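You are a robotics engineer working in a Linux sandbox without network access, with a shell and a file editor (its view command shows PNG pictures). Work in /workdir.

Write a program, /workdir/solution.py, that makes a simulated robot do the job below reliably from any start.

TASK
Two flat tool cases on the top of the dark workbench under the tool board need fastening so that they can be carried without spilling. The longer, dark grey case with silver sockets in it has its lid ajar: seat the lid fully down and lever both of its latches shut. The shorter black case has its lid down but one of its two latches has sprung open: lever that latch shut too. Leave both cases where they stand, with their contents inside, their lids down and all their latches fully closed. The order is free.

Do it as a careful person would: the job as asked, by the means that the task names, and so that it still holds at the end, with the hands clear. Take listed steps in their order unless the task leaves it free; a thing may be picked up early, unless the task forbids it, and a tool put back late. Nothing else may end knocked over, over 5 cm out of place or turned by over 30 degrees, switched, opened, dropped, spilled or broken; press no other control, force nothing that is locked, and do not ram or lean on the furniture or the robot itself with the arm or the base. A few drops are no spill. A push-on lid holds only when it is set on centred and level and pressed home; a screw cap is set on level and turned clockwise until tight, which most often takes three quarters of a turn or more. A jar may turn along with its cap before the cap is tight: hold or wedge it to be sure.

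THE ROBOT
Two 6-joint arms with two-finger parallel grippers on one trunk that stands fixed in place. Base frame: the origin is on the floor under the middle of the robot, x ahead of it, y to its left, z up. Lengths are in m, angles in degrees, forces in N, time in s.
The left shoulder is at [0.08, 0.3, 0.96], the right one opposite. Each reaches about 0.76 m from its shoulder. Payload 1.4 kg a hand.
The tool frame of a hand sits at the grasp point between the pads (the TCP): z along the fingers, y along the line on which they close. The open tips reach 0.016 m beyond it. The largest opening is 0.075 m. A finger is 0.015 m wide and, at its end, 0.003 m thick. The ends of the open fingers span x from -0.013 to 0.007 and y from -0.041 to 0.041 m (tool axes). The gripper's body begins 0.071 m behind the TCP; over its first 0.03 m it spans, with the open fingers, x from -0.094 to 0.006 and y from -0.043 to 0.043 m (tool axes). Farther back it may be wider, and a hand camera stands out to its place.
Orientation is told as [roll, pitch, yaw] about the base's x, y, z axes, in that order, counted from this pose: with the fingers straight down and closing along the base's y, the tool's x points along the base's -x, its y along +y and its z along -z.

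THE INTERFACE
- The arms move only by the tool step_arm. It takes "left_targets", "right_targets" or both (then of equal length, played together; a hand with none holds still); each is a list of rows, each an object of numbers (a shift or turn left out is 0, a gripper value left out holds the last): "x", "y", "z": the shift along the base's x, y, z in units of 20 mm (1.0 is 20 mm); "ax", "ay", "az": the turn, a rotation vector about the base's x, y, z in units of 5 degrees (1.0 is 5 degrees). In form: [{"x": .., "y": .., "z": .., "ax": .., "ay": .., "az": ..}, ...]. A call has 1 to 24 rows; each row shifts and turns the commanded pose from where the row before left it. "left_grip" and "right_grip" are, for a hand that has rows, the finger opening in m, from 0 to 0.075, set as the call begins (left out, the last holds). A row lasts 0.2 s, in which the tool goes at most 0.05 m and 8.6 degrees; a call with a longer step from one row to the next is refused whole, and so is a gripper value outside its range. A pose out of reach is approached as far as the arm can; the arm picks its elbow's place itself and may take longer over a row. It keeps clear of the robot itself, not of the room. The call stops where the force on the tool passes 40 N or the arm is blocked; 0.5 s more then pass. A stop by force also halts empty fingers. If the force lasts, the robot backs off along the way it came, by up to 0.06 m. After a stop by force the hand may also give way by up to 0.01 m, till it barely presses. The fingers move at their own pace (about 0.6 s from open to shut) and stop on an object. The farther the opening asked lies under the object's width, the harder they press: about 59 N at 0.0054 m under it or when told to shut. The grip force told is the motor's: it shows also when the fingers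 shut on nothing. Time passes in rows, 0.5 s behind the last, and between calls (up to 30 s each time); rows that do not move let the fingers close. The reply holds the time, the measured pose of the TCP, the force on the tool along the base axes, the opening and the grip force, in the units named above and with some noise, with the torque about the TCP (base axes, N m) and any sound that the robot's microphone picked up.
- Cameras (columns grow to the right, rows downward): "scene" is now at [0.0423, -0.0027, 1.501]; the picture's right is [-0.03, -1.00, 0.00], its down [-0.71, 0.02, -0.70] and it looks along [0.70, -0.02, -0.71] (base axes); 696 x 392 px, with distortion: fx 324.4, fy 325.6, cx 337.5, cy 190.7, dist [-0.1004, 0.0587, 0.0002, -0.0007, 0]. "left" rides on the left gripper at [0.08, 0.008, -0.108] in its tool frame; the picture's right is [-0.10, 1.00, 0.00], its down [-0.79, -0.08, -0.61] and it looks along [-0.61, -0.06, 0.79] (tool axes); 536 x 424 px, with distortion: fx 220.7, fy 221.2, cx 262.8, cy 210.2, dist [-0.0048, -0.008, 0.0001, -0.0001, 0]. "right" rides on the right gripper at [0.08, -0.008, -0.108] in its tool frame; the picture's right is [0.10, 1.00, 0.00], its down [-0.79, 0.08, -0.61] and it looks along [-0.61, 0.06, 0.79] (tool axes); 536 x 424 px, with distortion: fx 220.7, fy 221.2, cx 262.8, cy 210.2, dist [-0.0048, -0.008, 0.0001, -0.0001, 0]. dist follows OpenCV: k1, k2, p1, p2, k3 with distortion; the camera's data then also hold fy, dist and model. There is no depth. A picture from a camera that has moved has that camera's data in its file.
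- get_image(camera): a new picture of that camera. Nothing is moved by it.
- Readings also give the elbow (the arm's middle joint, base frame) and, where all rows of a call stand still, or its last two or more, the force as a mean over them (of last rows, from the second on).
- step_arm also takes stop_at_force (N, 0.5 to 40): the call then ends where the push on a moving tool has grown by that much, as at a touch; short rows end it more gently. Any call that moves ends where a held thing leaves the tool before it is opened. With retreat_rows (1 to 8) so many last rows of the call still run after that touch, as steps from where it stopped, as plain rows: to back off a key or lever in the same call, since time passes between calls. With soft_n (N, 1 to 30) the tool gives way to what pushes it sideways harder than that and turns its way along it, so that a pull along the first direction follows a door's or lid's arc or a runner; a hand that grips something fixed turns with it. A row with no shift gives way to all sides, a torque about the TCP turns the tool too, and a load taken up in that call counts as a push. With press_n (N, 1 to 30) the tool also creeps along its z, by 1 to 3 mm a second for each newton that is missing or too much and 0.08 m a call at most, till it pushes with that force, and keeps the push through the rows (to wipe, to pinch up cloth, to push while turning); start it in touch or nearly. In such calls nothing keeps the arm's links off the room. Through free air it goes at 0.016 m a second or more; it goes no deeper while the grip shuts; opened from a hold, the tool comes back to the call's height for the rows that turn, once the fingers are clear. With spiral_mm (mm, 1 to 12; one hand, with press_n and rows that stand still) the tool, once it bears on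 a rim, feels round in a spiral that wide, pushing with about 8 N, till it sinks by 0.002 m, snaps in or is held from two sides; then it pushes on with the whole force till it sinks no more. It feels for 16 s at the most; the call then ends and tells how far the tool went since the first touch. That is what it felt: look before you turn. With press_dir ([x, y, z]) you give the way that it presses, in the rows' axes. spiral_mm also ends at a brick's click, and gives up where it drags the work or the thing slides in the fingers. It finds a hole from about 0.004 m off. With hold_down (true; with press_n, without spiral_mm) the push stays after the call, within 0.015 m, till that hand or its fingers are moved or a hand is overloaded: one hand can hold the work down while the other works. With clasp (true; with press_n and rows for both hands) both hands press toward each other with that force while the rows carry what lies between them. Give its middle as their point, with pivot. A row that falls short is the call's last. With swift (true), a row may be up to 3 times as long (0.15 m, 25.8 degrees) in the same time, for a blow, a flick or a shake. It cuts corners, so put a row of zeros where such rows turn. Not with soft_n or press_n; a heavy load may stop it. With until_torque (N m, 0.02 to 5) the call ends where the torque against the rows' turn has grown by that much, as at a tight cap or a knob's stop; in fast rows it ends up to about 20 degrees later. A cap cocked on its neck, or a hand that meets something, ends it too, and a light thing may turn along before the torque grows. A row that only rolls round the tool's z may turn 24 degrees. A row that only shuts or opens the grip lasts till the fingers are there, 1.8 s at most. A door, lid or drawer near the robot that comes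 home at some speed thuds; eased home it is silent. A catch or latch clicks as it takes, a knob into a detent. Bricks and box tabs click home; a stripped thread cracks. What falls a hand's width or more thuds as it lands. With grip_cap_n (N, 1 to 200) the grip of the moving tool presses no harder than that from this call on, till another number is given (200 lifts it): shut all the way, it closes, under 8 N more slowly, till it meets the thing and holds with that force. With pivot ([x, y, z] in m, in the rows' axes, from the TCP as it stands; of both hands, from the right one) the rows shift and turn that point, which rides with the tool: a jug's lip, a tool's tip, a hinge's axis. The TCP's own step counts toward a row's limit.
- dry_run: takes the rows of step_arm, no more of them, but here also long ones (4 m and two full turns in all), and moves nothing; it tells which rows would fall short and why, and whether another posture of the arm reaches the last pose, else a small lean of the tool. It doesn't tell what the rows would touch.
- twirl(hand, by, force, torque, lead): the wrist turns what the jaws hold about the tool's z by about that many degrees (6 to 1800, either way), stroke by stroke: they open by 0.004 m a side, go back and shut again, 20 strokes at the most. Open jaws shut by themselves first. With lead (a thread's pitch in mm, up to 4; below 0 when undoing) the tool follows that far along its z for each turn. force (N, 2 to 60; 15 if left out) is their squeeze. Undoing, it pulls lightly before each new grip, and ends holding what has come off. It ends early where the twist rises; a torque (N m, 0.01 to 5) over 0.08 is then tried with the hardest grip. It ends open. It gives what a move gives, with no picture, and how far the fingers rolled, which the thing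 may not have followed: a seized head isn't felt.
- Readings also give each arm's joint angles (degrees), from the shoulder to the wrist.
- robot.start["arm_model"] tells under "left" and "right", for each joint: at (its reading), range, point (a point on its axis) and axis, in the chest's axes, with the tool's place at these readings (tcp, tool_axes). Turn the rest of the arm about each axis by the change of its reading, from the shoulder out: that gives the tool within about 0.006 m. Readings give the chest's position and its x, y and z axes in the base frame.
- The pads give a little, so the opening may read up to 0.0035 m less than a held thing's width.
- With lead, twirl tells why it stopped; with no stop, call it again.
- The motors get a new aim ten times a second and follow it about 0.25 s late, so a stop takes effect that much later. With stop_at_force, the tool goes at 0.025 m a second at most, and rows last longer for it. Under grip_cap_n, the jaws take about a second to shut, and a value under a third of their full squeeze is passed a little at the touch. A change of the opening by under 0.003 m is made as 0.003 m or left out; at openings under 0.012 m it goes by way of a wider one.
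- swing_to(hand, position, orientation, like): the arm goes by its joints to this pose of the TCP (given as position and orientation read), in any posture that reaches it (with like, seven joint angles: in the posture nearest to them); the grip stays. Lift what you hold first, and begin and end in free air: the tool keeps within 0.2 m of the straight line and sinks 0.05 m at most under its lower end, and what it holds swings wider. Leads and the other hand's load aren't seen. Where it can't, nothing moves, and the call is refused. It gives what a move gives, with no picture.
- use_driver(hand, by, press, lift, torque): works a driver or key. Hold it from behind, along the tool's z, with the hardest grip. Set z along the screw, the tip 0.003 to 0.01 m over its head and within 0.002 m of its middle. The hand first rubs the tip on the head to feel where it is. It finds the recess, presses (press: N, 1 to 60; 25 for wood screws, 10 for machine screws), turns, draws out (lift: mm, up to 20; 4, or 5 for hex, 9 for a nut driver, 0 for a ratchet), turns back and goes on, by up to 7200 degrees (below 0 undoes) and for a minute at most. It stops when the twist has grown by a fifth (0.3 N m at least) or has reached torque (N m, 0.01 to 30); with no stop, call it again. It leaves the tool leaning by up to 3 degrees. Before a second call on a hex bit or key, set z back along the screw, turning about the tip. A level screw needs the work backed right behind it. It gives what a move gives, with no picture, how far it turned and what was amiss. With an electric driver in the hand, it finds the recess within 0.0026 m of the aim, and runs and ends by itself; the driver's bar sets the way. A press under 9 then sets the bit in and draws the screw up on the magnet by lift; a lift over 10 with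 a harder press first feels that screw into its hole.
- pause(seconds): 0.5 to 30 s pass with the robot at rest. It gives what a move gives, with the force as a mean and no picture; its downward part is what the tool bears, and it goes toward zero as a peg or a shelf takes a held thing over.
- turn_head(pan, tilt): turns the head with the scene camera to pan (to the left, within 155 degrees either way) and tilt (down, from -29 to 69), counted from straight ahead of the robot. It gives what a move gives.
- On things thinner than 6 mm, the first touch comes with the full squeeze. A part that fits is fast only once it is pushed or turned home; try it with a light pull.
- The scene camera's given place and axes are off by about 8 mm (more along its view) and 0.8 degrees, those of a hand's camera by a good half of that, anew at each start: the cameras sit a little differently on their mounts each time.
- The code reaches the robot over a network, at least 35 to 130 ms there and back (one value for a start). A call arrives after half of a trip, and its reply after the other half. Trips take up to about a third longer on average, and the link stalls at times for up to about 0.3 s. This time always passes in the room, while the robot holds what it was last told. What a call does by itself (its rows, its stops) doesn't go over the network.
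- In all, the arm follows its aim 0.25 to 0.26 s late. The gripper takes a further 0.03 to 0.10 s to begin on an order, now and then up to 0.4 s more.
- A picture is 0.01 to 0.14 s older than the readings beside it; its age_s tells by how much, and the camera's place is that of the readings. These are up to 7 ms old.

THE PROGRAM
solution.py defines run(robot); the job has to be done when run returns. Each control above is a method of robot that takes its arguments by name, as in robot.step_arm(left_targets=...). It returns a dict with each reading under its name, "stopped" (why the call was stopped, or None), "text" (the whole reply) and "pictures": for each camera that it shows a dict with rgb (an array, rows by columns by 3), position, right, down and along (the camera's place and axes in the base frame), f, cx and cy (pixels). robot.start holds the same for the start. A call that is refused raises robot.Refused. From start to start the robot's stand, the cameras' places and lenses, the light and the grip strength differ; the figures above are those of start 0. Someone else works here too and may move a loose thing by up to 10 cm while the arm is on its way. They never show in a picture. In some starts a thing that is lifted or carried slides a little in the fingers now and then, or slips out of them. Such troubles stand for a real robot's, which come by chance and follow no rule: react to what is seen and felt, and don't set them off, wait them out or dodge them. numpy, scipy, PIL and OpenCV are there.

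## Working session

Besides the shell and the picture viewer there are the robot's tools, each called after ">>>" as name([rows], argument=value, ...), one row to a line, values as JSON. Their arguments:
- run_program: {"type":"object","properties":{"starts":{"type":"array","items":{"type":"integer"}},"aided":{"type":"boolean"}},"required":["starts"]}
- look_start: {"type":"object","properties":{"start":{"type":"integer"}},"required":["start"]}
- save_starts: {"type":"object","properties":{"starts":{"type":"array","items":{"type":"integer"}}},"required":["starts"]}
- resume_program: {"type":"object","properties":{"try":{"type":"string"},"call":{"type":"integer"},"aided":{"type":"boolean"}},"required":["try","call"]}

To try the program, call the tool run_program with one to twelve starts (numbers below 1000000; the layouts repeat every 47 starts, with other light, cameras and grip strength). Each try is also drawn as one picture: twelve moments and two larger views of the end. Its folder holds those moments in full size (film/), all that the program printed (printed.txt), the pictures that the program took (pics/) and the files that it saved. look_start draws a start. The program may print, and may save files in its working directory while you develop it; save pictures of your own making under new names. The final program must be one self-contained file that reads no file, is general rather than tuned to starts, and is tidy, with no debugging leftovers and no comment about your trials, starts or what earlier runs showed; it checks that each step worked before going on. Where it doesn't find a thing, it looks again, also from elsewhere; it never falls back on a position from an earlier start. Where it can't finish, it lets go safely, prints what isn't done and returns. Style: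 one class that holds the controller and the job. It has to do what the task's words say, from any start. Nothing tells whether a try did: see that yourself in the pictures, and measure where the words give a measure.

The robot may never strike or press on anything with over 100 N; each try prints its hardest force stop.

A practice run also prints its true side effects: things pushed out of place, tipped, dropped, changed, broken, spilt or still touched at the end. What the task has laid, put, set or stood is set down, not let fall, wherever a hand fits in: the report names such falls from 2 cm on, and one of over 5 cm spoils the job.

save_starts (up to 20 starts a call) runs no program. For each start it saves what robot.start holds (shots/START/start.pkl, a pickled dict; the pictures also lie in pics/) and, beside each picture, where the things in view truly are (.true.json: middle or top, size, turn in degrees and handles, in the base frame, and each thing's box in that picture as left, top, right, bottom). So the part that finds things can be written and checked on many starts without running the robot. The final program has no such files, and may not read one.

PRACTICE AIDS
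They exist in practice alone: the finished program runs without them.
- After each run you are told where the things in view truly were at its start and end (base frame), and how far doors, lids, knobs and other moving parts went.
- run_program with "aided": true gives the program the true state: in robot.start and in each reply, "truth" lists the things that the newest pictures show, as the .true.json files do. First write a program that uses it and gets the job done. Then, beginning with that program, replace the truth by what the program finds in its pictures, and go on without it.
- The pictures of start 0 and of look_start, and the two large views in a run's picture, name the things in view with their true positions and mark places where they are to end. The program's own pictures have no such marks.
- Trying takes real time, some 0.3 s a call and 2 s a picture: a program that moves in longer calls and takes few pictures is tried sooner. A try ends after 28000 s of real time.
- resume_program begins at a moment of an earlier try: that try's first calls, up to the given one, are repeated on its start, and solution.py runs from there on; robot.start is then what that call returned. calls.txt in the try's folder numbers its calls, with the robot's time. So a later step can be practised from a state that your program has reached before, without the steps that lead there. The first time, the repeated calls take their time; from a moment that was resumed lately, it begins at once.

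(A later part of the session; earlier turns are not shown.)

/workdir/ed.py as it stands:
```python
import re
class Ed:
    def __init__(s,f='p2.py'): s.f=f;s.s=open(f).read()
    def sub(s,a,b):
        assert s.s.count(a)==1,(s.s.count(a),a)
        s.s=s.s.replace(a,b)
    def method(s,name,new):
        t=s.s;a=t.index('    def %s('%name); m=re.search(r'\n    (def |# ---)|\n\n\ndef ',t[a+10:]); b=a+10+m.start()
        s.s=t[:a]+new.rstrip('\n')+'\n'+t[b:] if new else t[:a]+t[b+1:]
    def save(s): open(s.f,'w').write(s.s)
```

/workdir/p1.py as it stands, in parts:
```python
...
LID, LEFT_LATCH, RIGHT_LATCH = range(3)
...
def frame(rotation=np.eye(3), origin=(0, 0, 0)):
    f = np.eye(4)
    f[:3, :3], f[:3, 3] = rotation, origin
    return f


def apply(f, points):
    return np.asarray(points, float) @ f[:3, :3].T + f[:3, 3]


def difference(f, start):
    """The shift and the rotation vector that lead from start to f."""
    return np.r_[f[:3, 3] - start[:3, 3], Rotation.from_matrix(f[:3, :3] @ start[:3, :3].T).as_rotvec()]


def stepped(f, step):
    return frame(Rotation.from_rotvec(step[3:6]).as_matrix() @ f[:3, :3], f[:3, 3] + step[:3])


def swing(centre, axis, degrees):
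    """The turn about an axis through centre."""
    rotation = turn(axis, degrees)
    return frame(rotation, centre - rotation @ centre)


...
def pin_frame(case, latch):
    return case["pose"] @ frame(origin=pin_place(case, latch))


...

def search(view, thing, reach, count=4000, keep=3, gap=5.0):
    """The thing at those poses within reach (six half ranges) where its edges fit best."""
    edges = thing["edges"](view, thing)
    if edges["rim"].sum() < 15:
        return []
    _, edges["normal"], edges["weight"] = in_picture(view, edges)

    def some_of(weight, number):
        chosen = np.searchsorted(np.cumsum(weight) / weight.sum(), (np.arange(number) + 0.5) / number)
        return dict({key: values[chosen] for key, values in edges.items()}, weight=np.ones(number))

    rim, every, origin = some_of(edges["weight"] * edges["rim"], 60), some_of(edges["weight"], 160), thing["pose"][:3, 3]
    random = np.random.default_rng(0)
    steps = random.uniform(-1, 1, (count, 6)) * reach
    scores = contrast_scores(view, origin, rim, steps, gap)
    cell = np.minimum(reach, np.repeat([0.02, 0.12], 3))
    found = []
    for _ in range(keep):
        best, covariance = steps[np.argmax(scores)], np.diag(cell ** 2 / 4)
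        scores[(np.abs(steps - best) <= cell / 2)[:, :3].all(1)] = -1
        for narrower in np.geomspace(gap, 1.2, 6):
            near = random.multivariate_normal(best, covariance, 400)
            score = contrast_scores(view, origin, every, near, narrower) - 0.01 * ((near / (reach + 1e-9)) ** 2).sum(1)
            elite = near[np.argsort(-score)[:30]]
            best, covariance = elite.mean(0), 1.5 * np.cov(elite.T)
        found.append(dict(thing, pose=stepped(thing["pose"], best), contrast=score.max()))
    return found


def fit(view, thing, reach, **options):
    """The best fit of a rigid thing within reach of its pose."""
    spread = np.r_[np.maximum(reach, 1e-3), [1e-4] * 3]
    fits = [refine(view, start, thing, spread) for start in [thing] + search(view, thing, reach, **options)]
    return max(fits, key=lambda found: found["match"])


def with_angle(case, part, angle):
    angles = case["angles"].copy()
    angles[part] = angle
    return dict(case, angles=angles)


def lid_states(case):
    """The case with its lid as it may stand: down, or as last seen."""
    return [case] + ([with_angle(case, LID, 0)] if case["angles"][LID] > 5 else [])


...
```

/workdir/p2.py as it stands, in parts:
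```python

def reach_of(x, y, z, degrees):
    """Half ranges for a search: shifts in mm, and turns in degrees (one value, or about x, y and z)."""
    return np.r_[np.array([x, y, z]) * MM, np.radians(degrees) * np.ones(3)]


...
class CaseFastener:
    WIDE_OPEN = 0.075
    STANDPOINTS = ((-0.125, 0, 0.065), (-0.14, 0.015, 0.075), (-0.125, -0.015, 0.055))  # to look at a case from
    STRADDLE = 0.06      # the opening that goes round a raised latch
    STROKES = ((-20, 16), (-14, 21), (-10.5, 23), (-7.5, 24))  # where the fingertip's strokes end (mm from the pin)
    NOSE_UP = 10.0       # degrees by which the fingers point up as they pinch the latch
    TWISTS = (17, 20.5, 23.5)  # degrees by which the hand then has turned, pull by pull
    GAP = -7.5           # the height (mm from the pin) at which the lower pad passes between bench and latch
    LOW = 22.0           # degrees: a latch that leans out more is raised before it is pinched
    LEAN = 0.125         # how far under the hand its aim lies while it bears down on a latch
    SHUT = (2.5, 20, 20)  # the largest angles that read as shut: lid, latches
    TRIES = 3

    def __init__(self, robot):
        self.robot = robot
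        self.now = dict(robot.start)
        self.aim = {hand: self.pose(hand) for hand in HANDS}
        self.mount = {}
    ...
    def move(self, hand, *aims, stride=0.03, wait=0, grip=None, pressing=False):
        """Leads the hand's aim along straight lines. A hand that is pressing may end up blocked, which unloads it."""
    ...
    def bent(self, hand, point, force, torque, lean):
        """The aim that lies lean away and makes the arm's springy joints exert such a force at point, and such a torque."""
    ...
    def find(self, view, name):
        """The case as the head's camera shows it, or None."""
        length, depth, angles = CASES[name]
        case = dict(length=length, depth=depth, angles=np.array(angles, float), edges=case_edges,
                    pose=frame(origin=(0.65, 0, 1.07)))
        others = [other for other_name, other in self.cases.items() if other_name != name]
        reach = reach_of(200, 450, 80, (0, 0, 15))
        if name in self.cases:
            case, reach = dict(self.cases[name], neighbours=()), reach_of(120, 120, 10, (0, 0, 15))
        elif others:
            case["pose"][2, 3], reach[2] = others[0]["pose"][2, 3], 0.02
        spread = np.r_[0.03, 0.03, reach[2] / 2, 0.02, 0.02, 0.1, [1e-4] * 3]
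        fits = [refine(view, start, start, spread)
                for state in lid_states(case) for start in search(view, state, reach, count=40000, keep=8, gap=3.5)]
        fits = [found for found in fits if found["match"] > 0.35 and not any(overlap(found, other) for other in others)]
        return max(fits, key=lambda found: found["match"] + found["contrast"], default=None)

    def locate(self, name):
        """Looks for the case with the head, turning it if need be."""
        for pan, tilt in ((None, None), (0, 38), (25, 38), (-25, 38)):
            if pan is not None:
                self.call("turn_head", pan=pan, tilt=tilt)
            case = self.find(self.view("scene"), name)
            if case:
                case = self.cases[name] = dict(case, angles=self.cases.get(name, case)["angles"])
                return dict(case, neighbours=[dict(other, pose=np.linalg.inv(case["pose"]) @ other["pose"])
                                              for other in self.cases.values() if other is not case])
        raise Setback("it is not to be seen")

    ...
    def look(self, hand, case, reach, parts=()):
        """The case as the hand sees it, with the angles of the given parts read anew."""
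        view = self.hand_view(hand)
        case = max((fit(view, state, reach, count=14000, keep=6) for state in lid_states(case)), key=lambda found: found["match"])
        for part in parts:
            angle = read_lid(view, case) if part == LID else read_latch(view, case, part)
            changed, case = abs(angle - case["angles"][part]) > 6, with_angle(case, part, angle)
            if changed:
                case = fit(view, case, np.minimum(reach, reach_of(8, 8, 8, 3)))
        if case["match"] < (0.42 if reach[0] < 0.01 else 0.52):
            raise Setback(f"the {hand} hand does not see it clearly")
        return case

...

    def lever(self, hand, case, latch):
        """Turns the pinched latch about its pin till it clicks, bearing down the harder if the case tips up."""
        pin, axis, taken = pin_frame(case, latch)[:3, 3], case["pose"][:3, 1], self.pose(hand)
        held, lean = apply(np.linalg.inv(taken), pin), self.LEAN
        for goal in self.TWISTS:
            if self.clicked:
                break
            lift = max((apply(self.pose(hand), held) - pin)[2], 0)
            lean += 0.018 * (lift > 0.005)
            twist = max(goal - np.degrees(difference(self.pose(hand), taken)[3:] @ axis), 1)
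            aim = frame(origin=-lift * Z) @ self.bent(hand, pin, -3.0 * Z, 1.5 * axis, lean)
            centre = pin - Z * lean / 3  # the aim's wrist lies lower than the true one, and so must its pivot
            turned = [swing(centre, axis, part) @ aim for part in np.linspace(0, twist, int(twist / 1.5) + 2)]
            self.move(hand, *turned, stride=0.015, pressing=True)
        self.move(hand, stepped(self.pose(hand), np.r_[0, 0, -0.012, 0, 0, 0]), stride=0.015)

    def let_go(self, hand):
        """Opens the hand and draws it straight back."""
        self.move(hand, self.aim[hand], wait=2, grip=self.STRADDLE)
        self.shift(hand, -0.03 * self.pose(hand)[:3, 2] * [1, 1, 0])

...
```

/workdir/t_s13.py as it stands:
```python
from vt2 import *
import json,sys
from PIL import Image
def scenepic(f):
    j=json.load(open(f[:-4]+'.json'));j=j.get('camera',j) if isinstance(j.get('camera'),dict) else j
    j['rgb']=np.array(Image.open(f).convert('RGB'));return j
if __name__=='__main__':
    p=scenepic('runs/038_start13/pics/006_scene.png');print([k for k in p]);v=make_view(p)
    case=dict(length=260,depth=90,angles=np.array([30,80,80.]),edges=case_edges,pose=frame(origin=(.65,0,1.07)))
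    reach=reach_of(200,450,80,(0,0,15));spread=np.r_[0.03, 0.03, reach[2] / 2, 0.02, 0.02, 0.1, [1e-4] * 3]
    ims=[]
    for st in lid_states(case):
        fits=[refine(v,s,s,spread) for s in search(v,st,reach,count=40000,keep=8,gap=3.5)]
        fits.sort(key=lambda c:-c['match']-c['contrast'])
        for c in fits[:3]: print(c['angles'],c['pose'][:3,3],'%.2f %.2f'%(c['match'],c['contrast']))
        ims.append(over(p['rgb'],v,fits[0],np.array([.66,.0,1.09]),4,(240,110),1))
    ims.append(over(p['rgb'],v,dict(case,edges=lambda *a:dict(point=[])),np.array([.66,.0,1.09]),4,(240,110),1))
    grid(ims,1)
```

View /workdir/v/a.png

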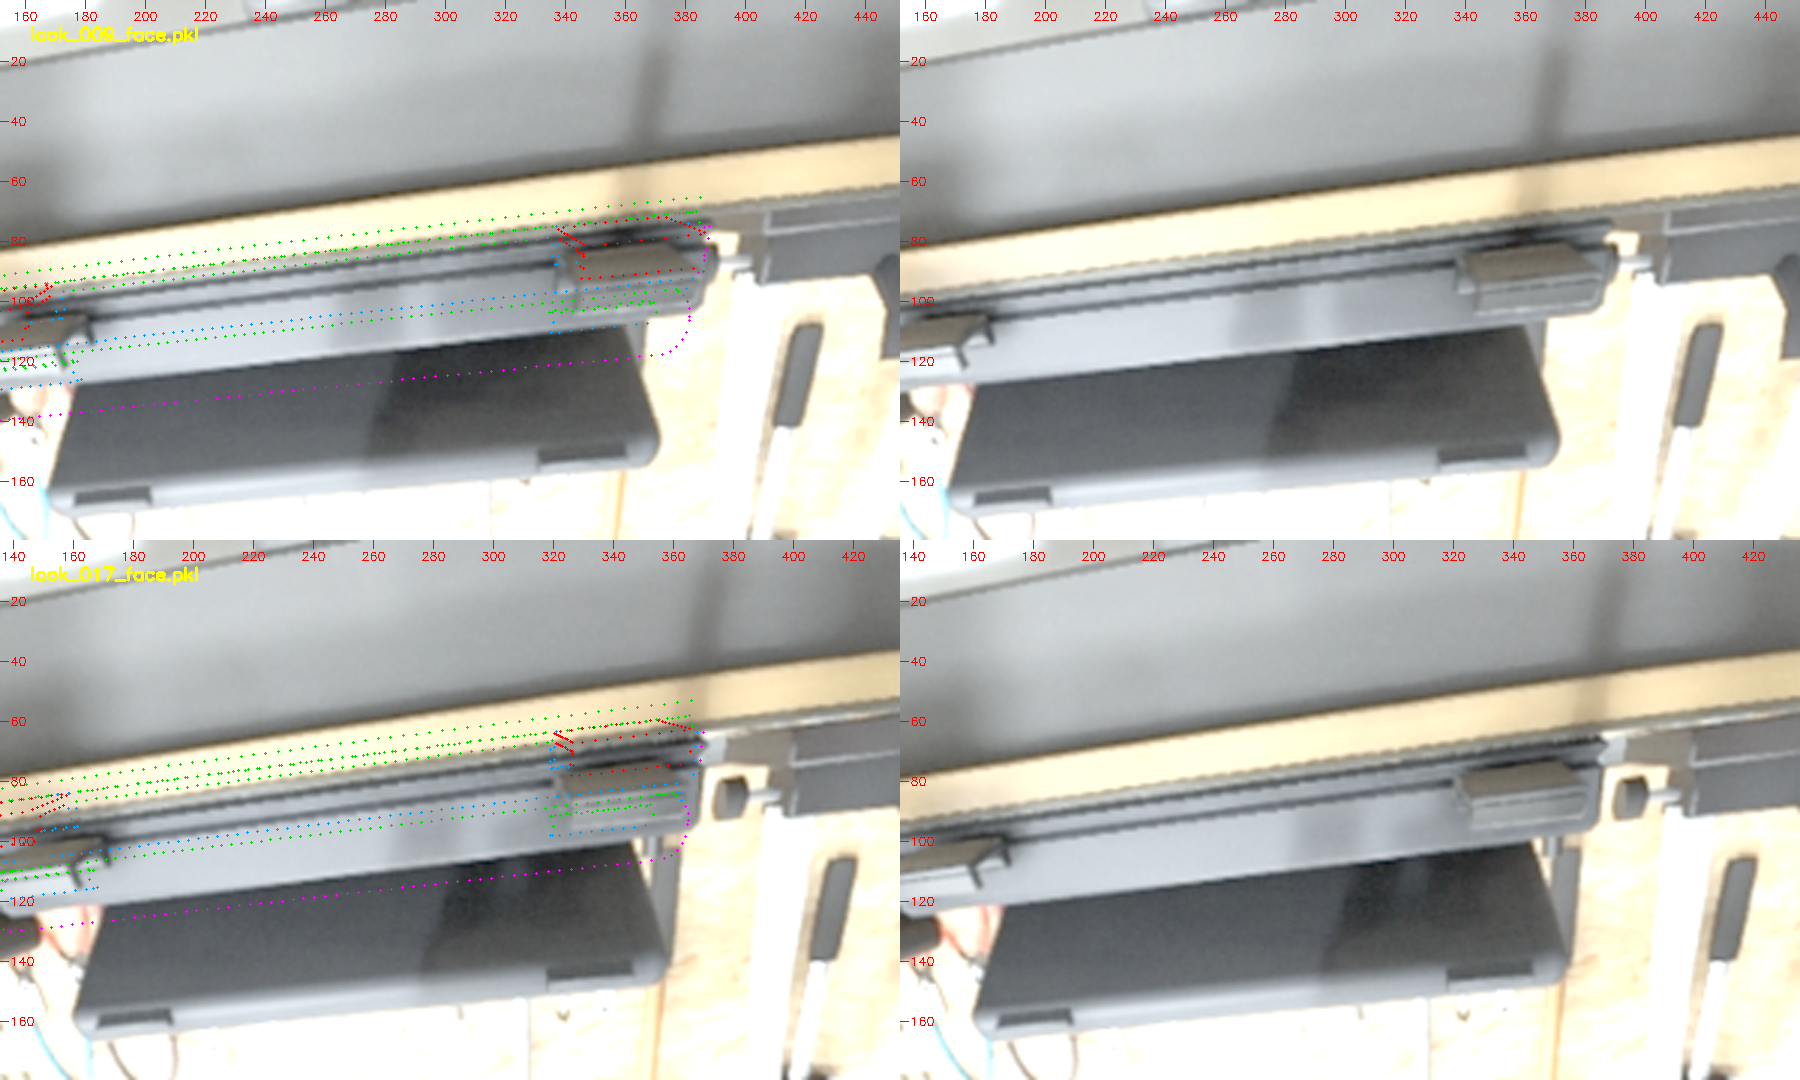

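```bash
cd /workdir && python - <<'EOF'
s=open('p2.py').read();a=s.index('def reach_of');b=s.index('# -----',a);r=s[a:b];open('p2.py','w').write(s[:a]+s[b:])
t=open('p1.py').read();i=t.index('def search(');open('p1.py','w').write(t[:i]+r+t[i:])
EOF
python t_s13.py
```

```text
['position', 'right', 'down', 'along', 'f', 'cx', 'cy', 'fy', 'dist', 'model', 'age_s', 'rgb']
[30. 80. 80.] [0.639 0.049 1.068] 0.51 0.40
[30. 80. 80.] [0.639 0.049 1.068] 0.51 0.40
[30. 80. 80.] [0.639 0.049 1.068] 0.51 0.40
[ 0. 80. 80.] [0.624 0.047 1.081] 0.46 0.46
[ 0. 80. 80.] [0.625 0.047 1.08 ] 0.45 0.46
[ 0. 80. 80.] [0.625 0.047 1.08 ] 0.45 0.46
```

View /workdir/v/a.png

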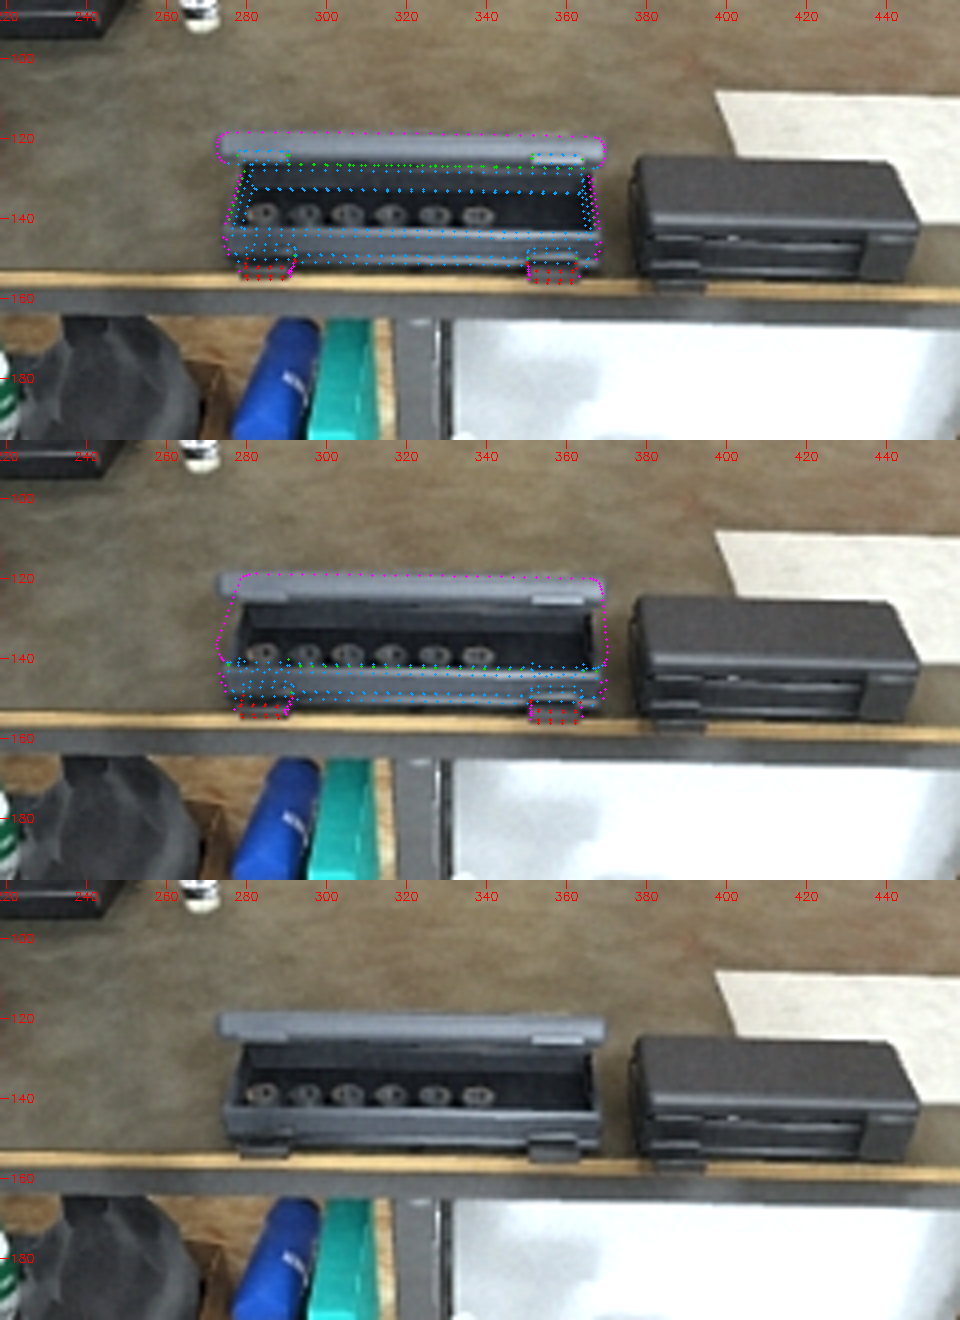

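```bash
cd /workdir && cat > e39.py <<'EOF'
from ed import *
e=Ed('p1.py')
e.sub('''    """The case with its lid as it may stand: down, or as last seen."""
    return [case] + ([with_angle(case, LID, 0)] if case["angles"][LID] > 5 else [])''','''    """The case with its lid as it may stand: down, as the task describes it, or as last seen."""
    return [with_angle(case, LID, angle) for angle in sorted({0, case["ajar"], round(case["angles"][LID], -1)})]''')
e.save()
e=Ed()
e.sub('''case = dict(length=length, depth=depth, angles=np.array(angles, float), edges=case_edges,
                    pose=frame(origin=(0.65, 0, 1.07)))''','''case = dict(length=length, depth=depth, ajar=angles[LID], angles=np.array(angles, float), edges=case_edges,
                    pose=frame(origin=(0.65, 0, 1.07)))''')
e.sub('''        return max(fits, key=lambda found: found["match"] + found["contrast"], default=None)''','''        best = max(fits, key=lambda found: found["match"] + found["contrast"], default=None)
        return best and dict(best, angles=case["angles"])''')
e.sub('''        """The case as the head's camera shows it, or None."""''','''        """The case where the head's camera shows it, or None. Its angles are left for a hand to read."""''')
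e.sub('''                case = self.cases[name] = dict(case, angles=self.cases.get(name, case)["angles"])
''','''                self.cases[name] = case
''')
e.sub('''        case = max((fit(view, state, reach, count=14000, keep=6) for state in lid_states(case)), key=lambda found: found["match"])''',
'''        fits = [fit(view, state, reach, count=14000, keep=6) for state in (lid_states(case) if LID in parts else [case])]
        case = max(fits, key=lambda found: found["match"])''')
e.method('lever','''    def lever(self, hand, case, latch):
        """Turns the pinched latch about its pin till it clicks.

        The hand bears down, the harder if the case tips up, and pushes a little, as a pull would draw the pads off.
        """
        ahead, axis, _, pin = pin_frame(case, latch)[:3].T
        taken, lean = self.pose(hand), self.LEAN
        for goal in self.TWISTS:
            if self.clicked:
                break
            drift = apply(self.pose(hand) @ np.linalg.inv(taken), pin) - pin
            lean += 0.018 * (drift[2] > 0.005)
            offset = np.clip(-0.8 * drift @ ahead, 0.003, 0.006) * ahead - max(drift[2], 0) * Z
            aim = frame(origin=offset) @ self.bent(hand, pin, -3.0 * Z, 1.5 * axis, lean)
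            twist = max(goal - np.degrees(difference(self.pose(hand), taken)[3:] @ axis), 1)
            centre = pin - Z * lean / 3  # the aim's wrist lies lower than the true one, and so must its pivot
            turned = [swing(centre, axis, part) @ aim for part in np.linspace(0, twist, int(twist / 1.5) + 2)]
            self.move(hand, *turned, stride=0.015, pressing=True)
        self.move(hand, stepped(self.pose(hand), np.r_[0, 0, -0.012, 0, 0, 0]), stride=0.015)
''')
e.sub("TWISTS = (17, 20.5, 23.5)","TWISTS = (17.5, 20.5, 23)")
e.sub("LEAN = 0.125 ","LEAN = 0.13  ")
e.save()
EOF
python e39.py && cat p1.py p2.py dev.py > solution.py && python -c "import solution" && cp p2.py p2_v39.py
```

```text
(no output)
```

>>> run_program(starts=[13,17,22,19,20,27], aided=true)

```text
start 13: the program ran to its end; ended at 268 s after 164 calls; force stops 0; side effects: none; picture: runs/039_start13/film.png
truly, at the start (base frame, m): bit case left latch middle [0.614, -0.13, 1.087], turned to 80.0 degrees (shut 0.0, open 80.0); socket set case lid middle [0.696, 0.05, 1.136], turned to 29.7 degrees (shut 0.0, open 105.0); socket set case left latch middle [0.62, 0.146, 1.087], turned to 80.0 degrees (shut 0.0, open 80.0); socket set case right latch middle [0.62, -0.046, 1.087], turned to 80.0 degrees (shut 0.0, open 80.0); bit case right latch middle [0.626, -0.27, 1.105], turned to 0.0 degrees (shut 0.0, open 80.0); bit case middle [0.672, -0.2, 1.091], turned -90.0 degrees; quarter-inch socket middle [0.664, 0.155, 1.092], turned -90.0 degrees; bit case lid middle [0.673, -0.2, 1.116], turned to -0.0 degrees (shut 0.0, open 105.0); quarter-inch socket middle [0.664, 0.125, 1.092], turned -90.0 degrees; quarter-inch socket middle [0.664, 0.095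, 1.092], turned -90.0 degrees; quarter-inch socket middle [0.664, 0.065, 1.092], turned -90.0 degrees; glove tub middle [0.75, 0.207, 0.665], turned -90.0 degrees; quarter-inch socket middle [0.664, 0.035, 1.092], turned -90.0 degrees; socket set case middle [0.682, 0.05, 1.089], turned -90.0 degrees; patch kit case right latch middle [0.768, 0.415, 1.1], turned to 0.0 degrees (shut 0.0, open 80.0); quarter-inch socket middle [0.664, 0.005, 1.092], turned -90.0 degrees
truly, at the end (base frame, m): bit case left latch middle [0.649, -0.116, 1.105], turned to 0.0 degrees (shut 0.0, open 80.0); socket set case lid middle [0.696, 0.052, 1.115], turned to -0.0 degrees (shut 0.0, open 105.0); socket set case left latch middle [0.643, 0.147, 1.106], turned to 0.0 degrees (shut 0.0, open 80.0); socket set case right latch middle [0.645, -0.045, 1.106], turned to 0.0 degrees (shut 0.0, open 80.0); bit case right latch middle [0.622, -0.254, 1.105], turned to 0.0 degrees (shut 0.0, open 80.0); bit case middle [0.68, -0.194, 1.091], turned -101.0 degrees; bit case lid middle [0.681, -0.194, 1.116], turned to -0.0 degrees (shut 0.0, open 105.0); patch kit case right latch middle [0.768, 0.415, 1.1], turned to 0.0 degrees (shut 0.0, open 80.0); patch kit case left latch middle [0.758, 0.489, 1.1], turned to 0.0 degrees (shut 0.0, open 80.0); socket set case middle [0.693, 0.052, 1.089], turned -89.0 degrees; saddle bag middle [0.73, 0.579, 1.095], turned -80.0 degrees; patch kit case middle [0.802, 0.457, 1.087], turned -82.0 degrees; bench mat middle [0.81, -0.443, 1.076], turned -89.0 degrees; patch kit case lid middle [0.804, 0.458, 1.107], turned to -0.0 degrees (shut 0.0, open 105.0)
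truly, parts that move: bit case left latch turns from 0 (shut) to 80 (open) degrees: 80 at the start, -0 to 80 on the way, 0 at the end; socket set case lid turns from 0 (shut) to 105 (open) degrees: 29.7 at the start, -0 to 29.7 on the way, -0 at the end; socket set case left latch turns from 0 (shut) to 80 (open) degrees: 80 at the start, -0 to 80 on the way, 0 at the end; socket set case right latch turns from 0 (shut) to 80 (open) degrees: 80 at the start, 0 to 80 on the way, 0 at the end; bit case right latch turns from 0 (shut) to 80 (open) degrees: 0 at the start, 0 to 0 on the way, 0 at the end; bit case lid turns from 0 (shut) to 105 (open) degrees: -0 at the start, -0 to -0 on the way, -0 at the end; patch kit case right latch turns from 0 (shut) to 80 (open) degrees: 0 at the start, 0 to 0 on the way, 0 at the end; patch kit case left latch turns from 0 (shut) to 80 (open) degrees: 0 at the start, 0 to 0 on the way, 0 at the end

start 17: the program ran to its end; ended at 260 s after 163 calls; force stops 0; side effects: none; picture: runs/039_start17/film.png
truly, at the start (base frame, m): bit case left latch middle [0.664, -0.13, 1.087], turned to 80.0 degrees (shut 0.0, open 80.0); socket set case lid middle [0.746, 0.05, 1.136], turned to 29.7 degrees (shut 0.0, open 105.0); socket set case left latch middle [0.67, 0.146, 1.087], turned to 80.0 degrees (shut 0.0, open 80.0); socket set case right latch middle [0.67, -0.046, 1.087], turned to 80.0 degrees (shut 0.0, open 80.0); bit case right latch middle [0.676, -0.27, 1.105], turned to 0.0 degrees (shut 0.0, open 80.0); bit case middle [0.722, -0.2, 1.091], turned -90.0 degrees; quarter-inch socket middle [0.714, 0.155, 1.092], turned -90.0 degrees; bit case lid middle [0.723, -0.2, 1.116],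 turned to -0.0 degrees (shut 0.0, open 105.0); quarter-inch socket middle [0.714, 0.125, 1.092], turned -90.0 degrees; quarter-inch socket middle [0.714, 0.095, 1.092], turned -90.0 degrees; quarter-inch socket middle [0.714, 0.065, 1.092], turned -90.0 degrees
truly, at the end (base frame, m): bit case left latch middle [0.687, -0.125, 1.105], turned to 0.0 degrees (shut 0.0, open 80.0); socket set case lid middle [0.742, 0.05, 1.115], turned to 0.2 degrees (shut 0.0, open 105.0); socket set case left latch middle [0.689, 0.146, 1.106], turned to 0.0 degrees (shut 0.0, open 80.0); socket set case right latch middle [0.69, -0.046, 1.106], turned to 0.0 degrees (shut 0.0, open 80.0); bit case right latch middle [0.677, -0.265, 1.105], turned to 0.0 degrees (shut 0.0, open 80.0); bit case middle [0.727, -0.198, 1.091], turned -94.0 degrees; bit case lid middle [0.729, -0.198, 1.116], turned to -0.0 degrees (shut 0.0, open 105.0)
truly, parts that move: bit case left latch turns from 0 (shut) to 80 (open) degrees: 80 at the start, -0 to 80 on the way, 0 at the end; socket set case lid turns from 0 (shut) to 105 (open) degrees: 29.7 at the start, -0 to 29.7 on the way, 0.2 at the end; socket set case left latch turns from 0 (shut) to 80 (open) degrees: 80 at the start, -0 to 80 on the way, 0 at the end; socket set case right latch turns from 0 (shut) to 80 (open) degrees: 80 at the start, 0 to 80 on the way, 0 at the end; bit case right latch turns from 0 (shut) to 80 (open) degrees: 0 at the start, 0 to 0 on the way, 0 at the end; bit case lid turns from 0 (shut) to 105 (open) degrees: -0 at the start, -0 to -0 on the way, -0 at the end; patch kit case right latch turns from 0 (shut) to 80 (open) degrees: 0 at the start, 0 to 0 on the way, 0 at the end; patch kit case lid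 turns from 0 (shut) to 105 (open) degrees: -0 at the start, -0 to -0 on the way, -0 at the end

start 22: the program ran to its end; ended at 262 s after 153 calls; force stops 0; side effects: none; picture: runs/039_start22/film.png
truly, at the start (base frame, m): bit case left latch middle [0.664, -0.13, 1.087], turned to 80.0 degrees (shut 0.0, open 80.0); socket set case lid middle [0.746, 0.05, 1.136], turned to 29.7 degrees (shut 0.0, open 105.0); socket set case left latch middle [0.67, 0.146, 1.087], turned to 80.0 degrees (shut 0.0, open 80.0); socket set case right latch middle [0.67, -0.046, 1.087], turned to 80.0 degrees (shut 0.0, open 80.0); bit case right latch middle [0.676, -0.27, 1.105], turned to 0.0 degrees (shut 0.0, open 80.0); bit case middle [0.722, -0.2, 1.091], turned -90.0 degrees; quarter-inch socket middle [0.714, 0.155, 1.092], turned -90.0 degrees; bit case lid middle [0.723, -0.2, 1.116], turned to -0.0 degrees (shut 0.0, open 105.0); quarter-inch socket middle [0.714, 0.125, 1.092], turned -90.0 degrees; quarter-inch socket middle [0.714, 0.095, 1.092], turned -90.0 degrees; quarter-inch socket middle [0.714, 0.065, 1.092], turned -90.0 degrees
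truly, at the end (base frame, m): bit case left latch middle [0.685, -0.125, 1.105], turned to 0.0 degrees (shut 0.0, open 80.0); socket set case lid middle [0.748, 0.051, 1.115], turned to -0.0 degrees (shut 0.0, open 105.0); socket set case left latch middle [0.694, 0.147, 1.106], turned to 0.0 degrees (shut 0.0, open 80.0); socket set case right latch middle [0.696, -0.045, 1.106], turned to 0.0 degrees (shut 0.0, open 80.0); bit case right latch middle [0.677, -0.266, 1.105], turned to 0.0 degrees (shut 0.0, open 80.0); bit case middle [0.726, -0.198, 1.091], turned -93.0 degrees; bit case lid middle [0.727, -0.198, 1.116], turned to -0.0 degrees (shut 0.0, open 105.0)
truly, parts that move: bit case left latch turns from 0 (shut) to 80 (open) degrees: 80 at the start, -0 to 80 on the way, 0 at the end; socket set case lid turns from 0 (shut) to 105 (open) degrees: 29.7 at the start, -0 to 29.7 on the way, -0 at the end; socket set case left latch turns from 0 (shut) to 80 (open) degrees: 80 at the start, -0 to 80 on the way, 0 at the end; socket set case right latch turns from 0 (shut) to 80 (open) degrees: 80 at the start, -0 to 80 on the way, 0 at the end; bit case right latch turns from 0 (shut) to 80 (open) degrees: 0 at the start, 0 to 0 on the way, 0 at the end; bit case lid turns from 0 (shut) to 105 (open) degrees: -0 at the start, -0 to -0 on the way, -0 at the end; patch kit case right latch turns from 0 (shut) to 80 (open) degrees: 0 at the start, 0 to 0 on the way, 0 at the end; patch kit case lid turns from 0 (shut) to 105 (open) degrees: -0 at the start, -0 to -0 on the way, -0 at the end

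start 19: the program ran to its end; ended at 264 s after 164 calls; force stops 0; side effects: none; picture: runs/039_start19/film.png
truly, at the start (base frame, m): bit case left latch middle [0.614, -0.18, 1.087], turned to 80.0 degrees (shut 0.0, open 80.0); socket set case lid middle [0.696, 0.0, 1.136], turned to 29.7 degrees (shut 0.0, open 105.0); socket set case left latch middle [0.62, 0.096, 1.087], turned to 80.0 degrees (shut 0.0, open 80.0); socket set case right latch middle [0.62, -0.096, 1.087], turned to 80.0 degrees (shut 0.0, open 80.0); bit case right latch middle [0.626, -0.32, 1.105], turned to 0.0 degrees (shut 0.0, open 80.0); bit case middle [0.672, -0.25, 1.091], turned -90.0 degrees; bit case lid middle [0.673, -0.25, 1.116], turned to -0.0 degrees (shut 0.0, open 105.0); quarter-inch socket middle [0.664, 0.105, 1.092], turned -90.0 degrees; quarter-inch socket middle [0.664, 0.075, 1.092], turned -90.0 degrees; quarter-inch socket middle [0.664, 0.045, 1.092], turned -90.0 degrees; quarter-inch socket middle [0.664, -0.045, 1.092], turned -90.0 degrees; patch kit case right latch middle [0.768, 0.365, 1.1], turned to 0.0 degrees (shut 0.0, open 80.0); quarter-inch socket middle [0.664, 0.015, 1.092], turned -90.0 degrees; boxed brake pads middle [0.735, 0.487, 0.681], turned -91.0 degrees; glove tub middle [0.75, 0.157, 0.665], turned -90.0 degrees; quarter-inch socket middle [0.664, -0.015, 1.092], turned -90.0 degrees
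truly, at the end (base frame, m): bit case left latch middle [0.643, -0.171, 1.105], turned to 0.0 degrees (shut 0.0, open 80.0); socket set case lid middle [0.696, 0.0, 1.115], turned to 0.1 degrees (shut 0.0, open 105.0); socket set case left latch middle [0.642, 0.095, 1.106], turned to 0.0 degrees (shut 0.0, open 80.0); socket set case right latch middle [0.647, -0.097, 1.106], turned to 0.0 degrees (shut 0.0, open 80.0); bit case right latch middle [0.626, -0.311, 1.105], turned to 0.0 degrees (shut 0.0, open 80.0); bit case middle [0.679, -0.247, 1.091], turned -97.0 degrees; bit case lid middle [0.681, -0.247, 1.116], turned to -0.0 degrees (shut 0.0, open 105.0); patch kit case right latch middle [0.768, 0.365, 1.1], turned to 0.0 degrees (shut 0.0, open 80.0); patch kit case left latch middle [0.758, 0.439, 1.1], turned to 0.0 degrees (shut 0.0, open 80.0); saddle bag middle [0.73, 0.529, 1.095], turned -80.0 degrees; patch kit case middle [0.802, 0.407, 1.087], turned -82.0 degrees; patch kit case lid middle [0.804, 0.408, 1.107], turned to -0.0 degrees (shut 0.0, open 105.0)
truly, parts that move: bit case left latch turns from 0 (shut) to 80 (open) degrees: 80 at the start, 0 to 80 on the way, 0 at the end; socket set case lid turns from 0 (shut) to 105 (open) degrees: 29.7 at the start, -0 to 29.7 on the way, 0.1 at the end; socket set case left latch turns from 0 (shut) to 80 (open) degrees: 80 at the start, 0 to 80 on the way, 0 at the end; socket set case right latch turns from 0 (shut) to 80 (open) degrees: 80 at the start, 0 to 80 on the way, 0 at the end; bit case right latch turns from 0 (shut) to 80 (open) degrees: 0 at the start, 0 to 0 on the way, 0 at the end; bit case lid turns from 0 (shut) to 105 (open) degrees: -0 at the start, -0 to -0 on the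 way, -0 at the end; patch kit case right latch turns from 0 (shut) to 80 (open) degrees: 0 at the start, 0 to 0 on the way, 0 at the end; patch kit case left latch turns from 0 (shut) to 80 (open) degrees: 0 at the start, 0 to 0 on the way, 0 at the end

start 20: the program ran to its end; ended at 258 s after 153 calls; force stops 0; side effects: none; picture: runs/039_start20/film.png
truly, at the start (base frame, m): bit case left latch middle [0.564, -0.13, 1.087], turned to 80.0 degrees (shut 0.0, open 80.0); socket set case lid middle [0.646, 0.05, 1.136], turned to 29.7 degrees (shut 0.0, open 105.0); socket set case left latch middle [0.57, 0.146, 1.087], turned to 80.0 degrees (shut 0.0, open 80.0); socket set case right latch middle [0.57, -0.046, 1.087], turned to 80.0 degrees (shut 0.0, open 80.0); bit case right latch middle [0.576, -0.27, 1.105], turned to 0.0 degrees (shut 0.0, open 80.0); bit case middle [0.622, -0.2, 1.091], turned -90.0 degrees; quarter-inch socket middle [0.614, 0.155, 1.092], turned -90.0 degrees; bit case lid middle [0.623, -0.2, 1.116], turned to -0.0 degrees (shut 0.0, open 105.0); quarter-inch socket middle [0.614, 0.125, 1.092], turned -90.0 degrees; quarter-inch socket middle [0.614, 0.095, 1.092], turned -90.0 degrees; quarter-inch socket middle [0.614, 0.065, 1.092], turned -90.0 degrees; glove tub middle [0.7, 0.207, 0.665], turned -90.0 degrees; socket set case middle [0.632, 0.05, 1.089], turned -90.0 degrees; quarter-inch socket middle [0.614, 0.035, 1.092], turned -90.0 degrees; patch kit case right latch middle [0.718, 0.415, 1.1], turned to 0.0 degrees (shut 0.0, open 80.0); pannier bag middle [0.78, 0.387, 0.764], turned -90.0 degrees
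truly, at the end (base frame, m): bit case left latch middle [0.591, -0.123, 1.105], turned to 0.0 degrees (shut 0.0, open 80.0); socket set case lid middle [0.645, 0.051, 1.115], turned to -0.0 degrees (shut 0.0, open 105.0); socket set case left latch middle [0.593, 0.147, 1.106], turned to 0.0 degrees (shut 0.0, open 80.0); socket set case right latch middle [0.592, -0.045, 1.106], turned to 0.0 degrees (shut 0.0, open 80.0); bit case right latch middle [0.581, -0.263, 1.105], turned to 0.0 degrees (shut 0.0, open 80.0); bit case middle [0.632, -0.196, 1.091], turned -94.0 degrees; bit case lid middle [0.633, -0.197, 1.117], turned to -0.0 degrees (shut 0.0, open 105.0); patch kit case right latch middle [0.718, 0.415, 1.1], turned to 0.0 degrees (shut 0.0, open 80.0); patch kit case left latch middle [0.708, 0.489, 1.1], turned to 0.0 degrees (shut 0.0, open 80.0); socket set case middle [0.642, 0.051, 1.089], turned -90.0 degrees; saddle bag middle [0.68, 0.579, 1.095], turned -80.0 degrees; patch kit case middle [0.752, 0.457, 1.087], turned -82.0 degrees; patch kit case lid middle [0.754, 0.458, 1.107], turned to -0.0 degrees (shut 0.0, open 105.0); bench mat middle [0.76, -0.443, 1.076], turned -89.0 degrees
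truly, parts that move: bit case left latch turns from 0 (shut) to 80 (open) degrees: 80 at the start, 0 to 80 on the way, 0 at the end; socket set case lid turns from 0 (shut) to 105 (open) degrees: 29.7 at the start, -0 to 29.7 on the way, -0 at the end; socket set case left latch turns from 0 (shut) to 80 (open) degrees: 80 at the start, -0 to 80 on the way, 0 at the end; socket set case right latch turns from 0 (shut) to 80 (open) degrees: 80 at the start, 0 to 80 on the way, 0 at the end; bit case right latch turns from 0 (shut) to 80 (open) degrees: 0 at the start, 0 to 0 on the way, 0 at the end; bit case lid turns from 0 (shut) to 105 (open) degrees: -0 at the start, -0 to -0 on the way, -0 at the end; patch kit case right latch turns from 0 (shut) to 80 (open) degrees: 0 at the start, 0 to 0 on the way, 0 at the end; patch kit case left latch turns from 0 (shut) to 80 (open) degrees: 0 at the start, 0 to 0 on the way, 0 at the end

start 27: the program ran to its end; ended at 259 s after 159 calls; force stops 0; side effects: none; picture: runs/039_start27/film.png
truly, at the start (base frame, m): bit case left latch middle [0.614, -0.13, 1.087], turned to 80.0 degrees (shut 0.0, open 80.0); socket set case lid middle [0.696, 0.05, 1.136], turned to 29.7 degrees (shut 0.0, open 105.0); socket set case left latch middle [0.62, 0.146, 1.087], turned to 80.0 degrees (shut 0.0, open 80.0); socket set case right latch middle [0.62, -0.046, 1.087], turned to 80.0 degrees (shut 0.0, open 80.0); bit case right latch middle [0.626, -0.27, 1.105], turned to 0.0 degrees (shut 0.0, open 80.0); bit case middle [0.672, -0.2, 1.091], turned -90.0 degrees; quarter-inch socket middle [0.664, 0.155, 1.092], turned -90.0 degrees; bit case lid middle [0.673, -0.2, 1.116], turned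 to -0.0 degrees (shut 0.0, open 105.0); quarter-inch socket middle [0.664, 0.125, 1.092], turned -90.0 degrees; quarter-inch socket middle [0.664, 0.095, 1.092], turned -90.0 degrees; quarter-inch socket middle [0.664, 0.065, 1.092], turned -90.0 degrees; glove tub middle [0.75, 0.207, 0.665], turned -90.0 degrees; quarter-inch socket middle [0.664, 0.035, 1.092], turned -90.0 degrees; socket set case middle [0.682, 0.05, 1.089], turned -90.0 degrees; patch kit case right latch middle [0.768, 0.415, 1.1], turned to 0.0 degrees (shut 0.0, open 80.0); quarter-inch socket middle [0.664, 0.005, 1.092], turned -90.0 degrees
truly, at the end (base frame, m): bit case left latch middle [0.642, -0.12, 1.105], turned to 0.0 degrees (shut 0.0, open 80.0); socket set case lid middle [0.699, 0.049, 1.115], turned to 0.1 degrees (shut 0.0, open 105.0); socket set case left latch middle [0.647, 0.145, 1.106], turned to 0.0 degrees (shut 0.0, open 80.0); socket set case right latch middle [0.647, -0.047, 1.106], turned to 0.0 degrees (shut 0.0, open 80.0); bit case right latch middle [0.624, -0.259, 1.105], turned to 0.0 degrees (shut 0.0, open 80.0); bit case middle [0.678, -0.195, 1.091], turned -98.0 degrees; bit case lid middle [0.679, -0.196, 1.116], turned to -0.0 degrees (shut 0.0, open 105.0); patch kit case right latch middle [0.768, 0.415, 1.1], turned to 0.0 degrees (shut 0.0, open 80.0); patch kit case left latch middle [0.758, 0.489, 1.1], turned to 0.0 degrees (shut 0.0, open 80.0); socket set case middle [0.697, 0.049, 1.089], turned -90.0 degrees; saddle bag middle [0.73, 0.579, 1.095], turned -80.0 degrees; bench mat middle [0.81, -0.443, 1.076], turned -89.0 degrees; patch kit case middle [0.802, 0.457, 1.087], turned -82.0 degrees; patch kit case lid middle [0.804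, 0.458, 1.107], turned to -0.0 degrees (shut 0.0, open 105.0)
truly, parts that move: bit case left latch turns from 0 (shut) to 80 (open) degrees: 80 at the start, 0 to 80 on the way, 0 at the end; socket set case lid turns from 0 (shut) to 105 (open) degrees: 29.7 at the start, -0 to 29.7 on the way, 0.1 at the end; socket set case left latch turns from 0 (shut) to 80 (open) degrees: 80 at the start, -0 to 80 on the way, 0 at the end; socket set case right latch turns from 0 (shut) to 80 (open) degrees: 80 at the start, 0 to 80 on the way, 0 at the end; bit case right latch turns from 0 (shut) to 80 (open) degrees: 0 at the start, 0 to 0 on the way, 0 at the end; bit case lid turns from 0 (shut) to 105 (open) degrees: -0 at the start, -0 to -0 on the way, -0 at the end; patch kit case right latch turns from 0 (shut) to 80 (open) degrees: 0 at the start, 0 to 0 on the way, 0 at the end; patch kit case left latch turns from 0 (shut) to 80 (open) degrees: 0 at the start, 0 to 0 on the way, 0 at the end
```

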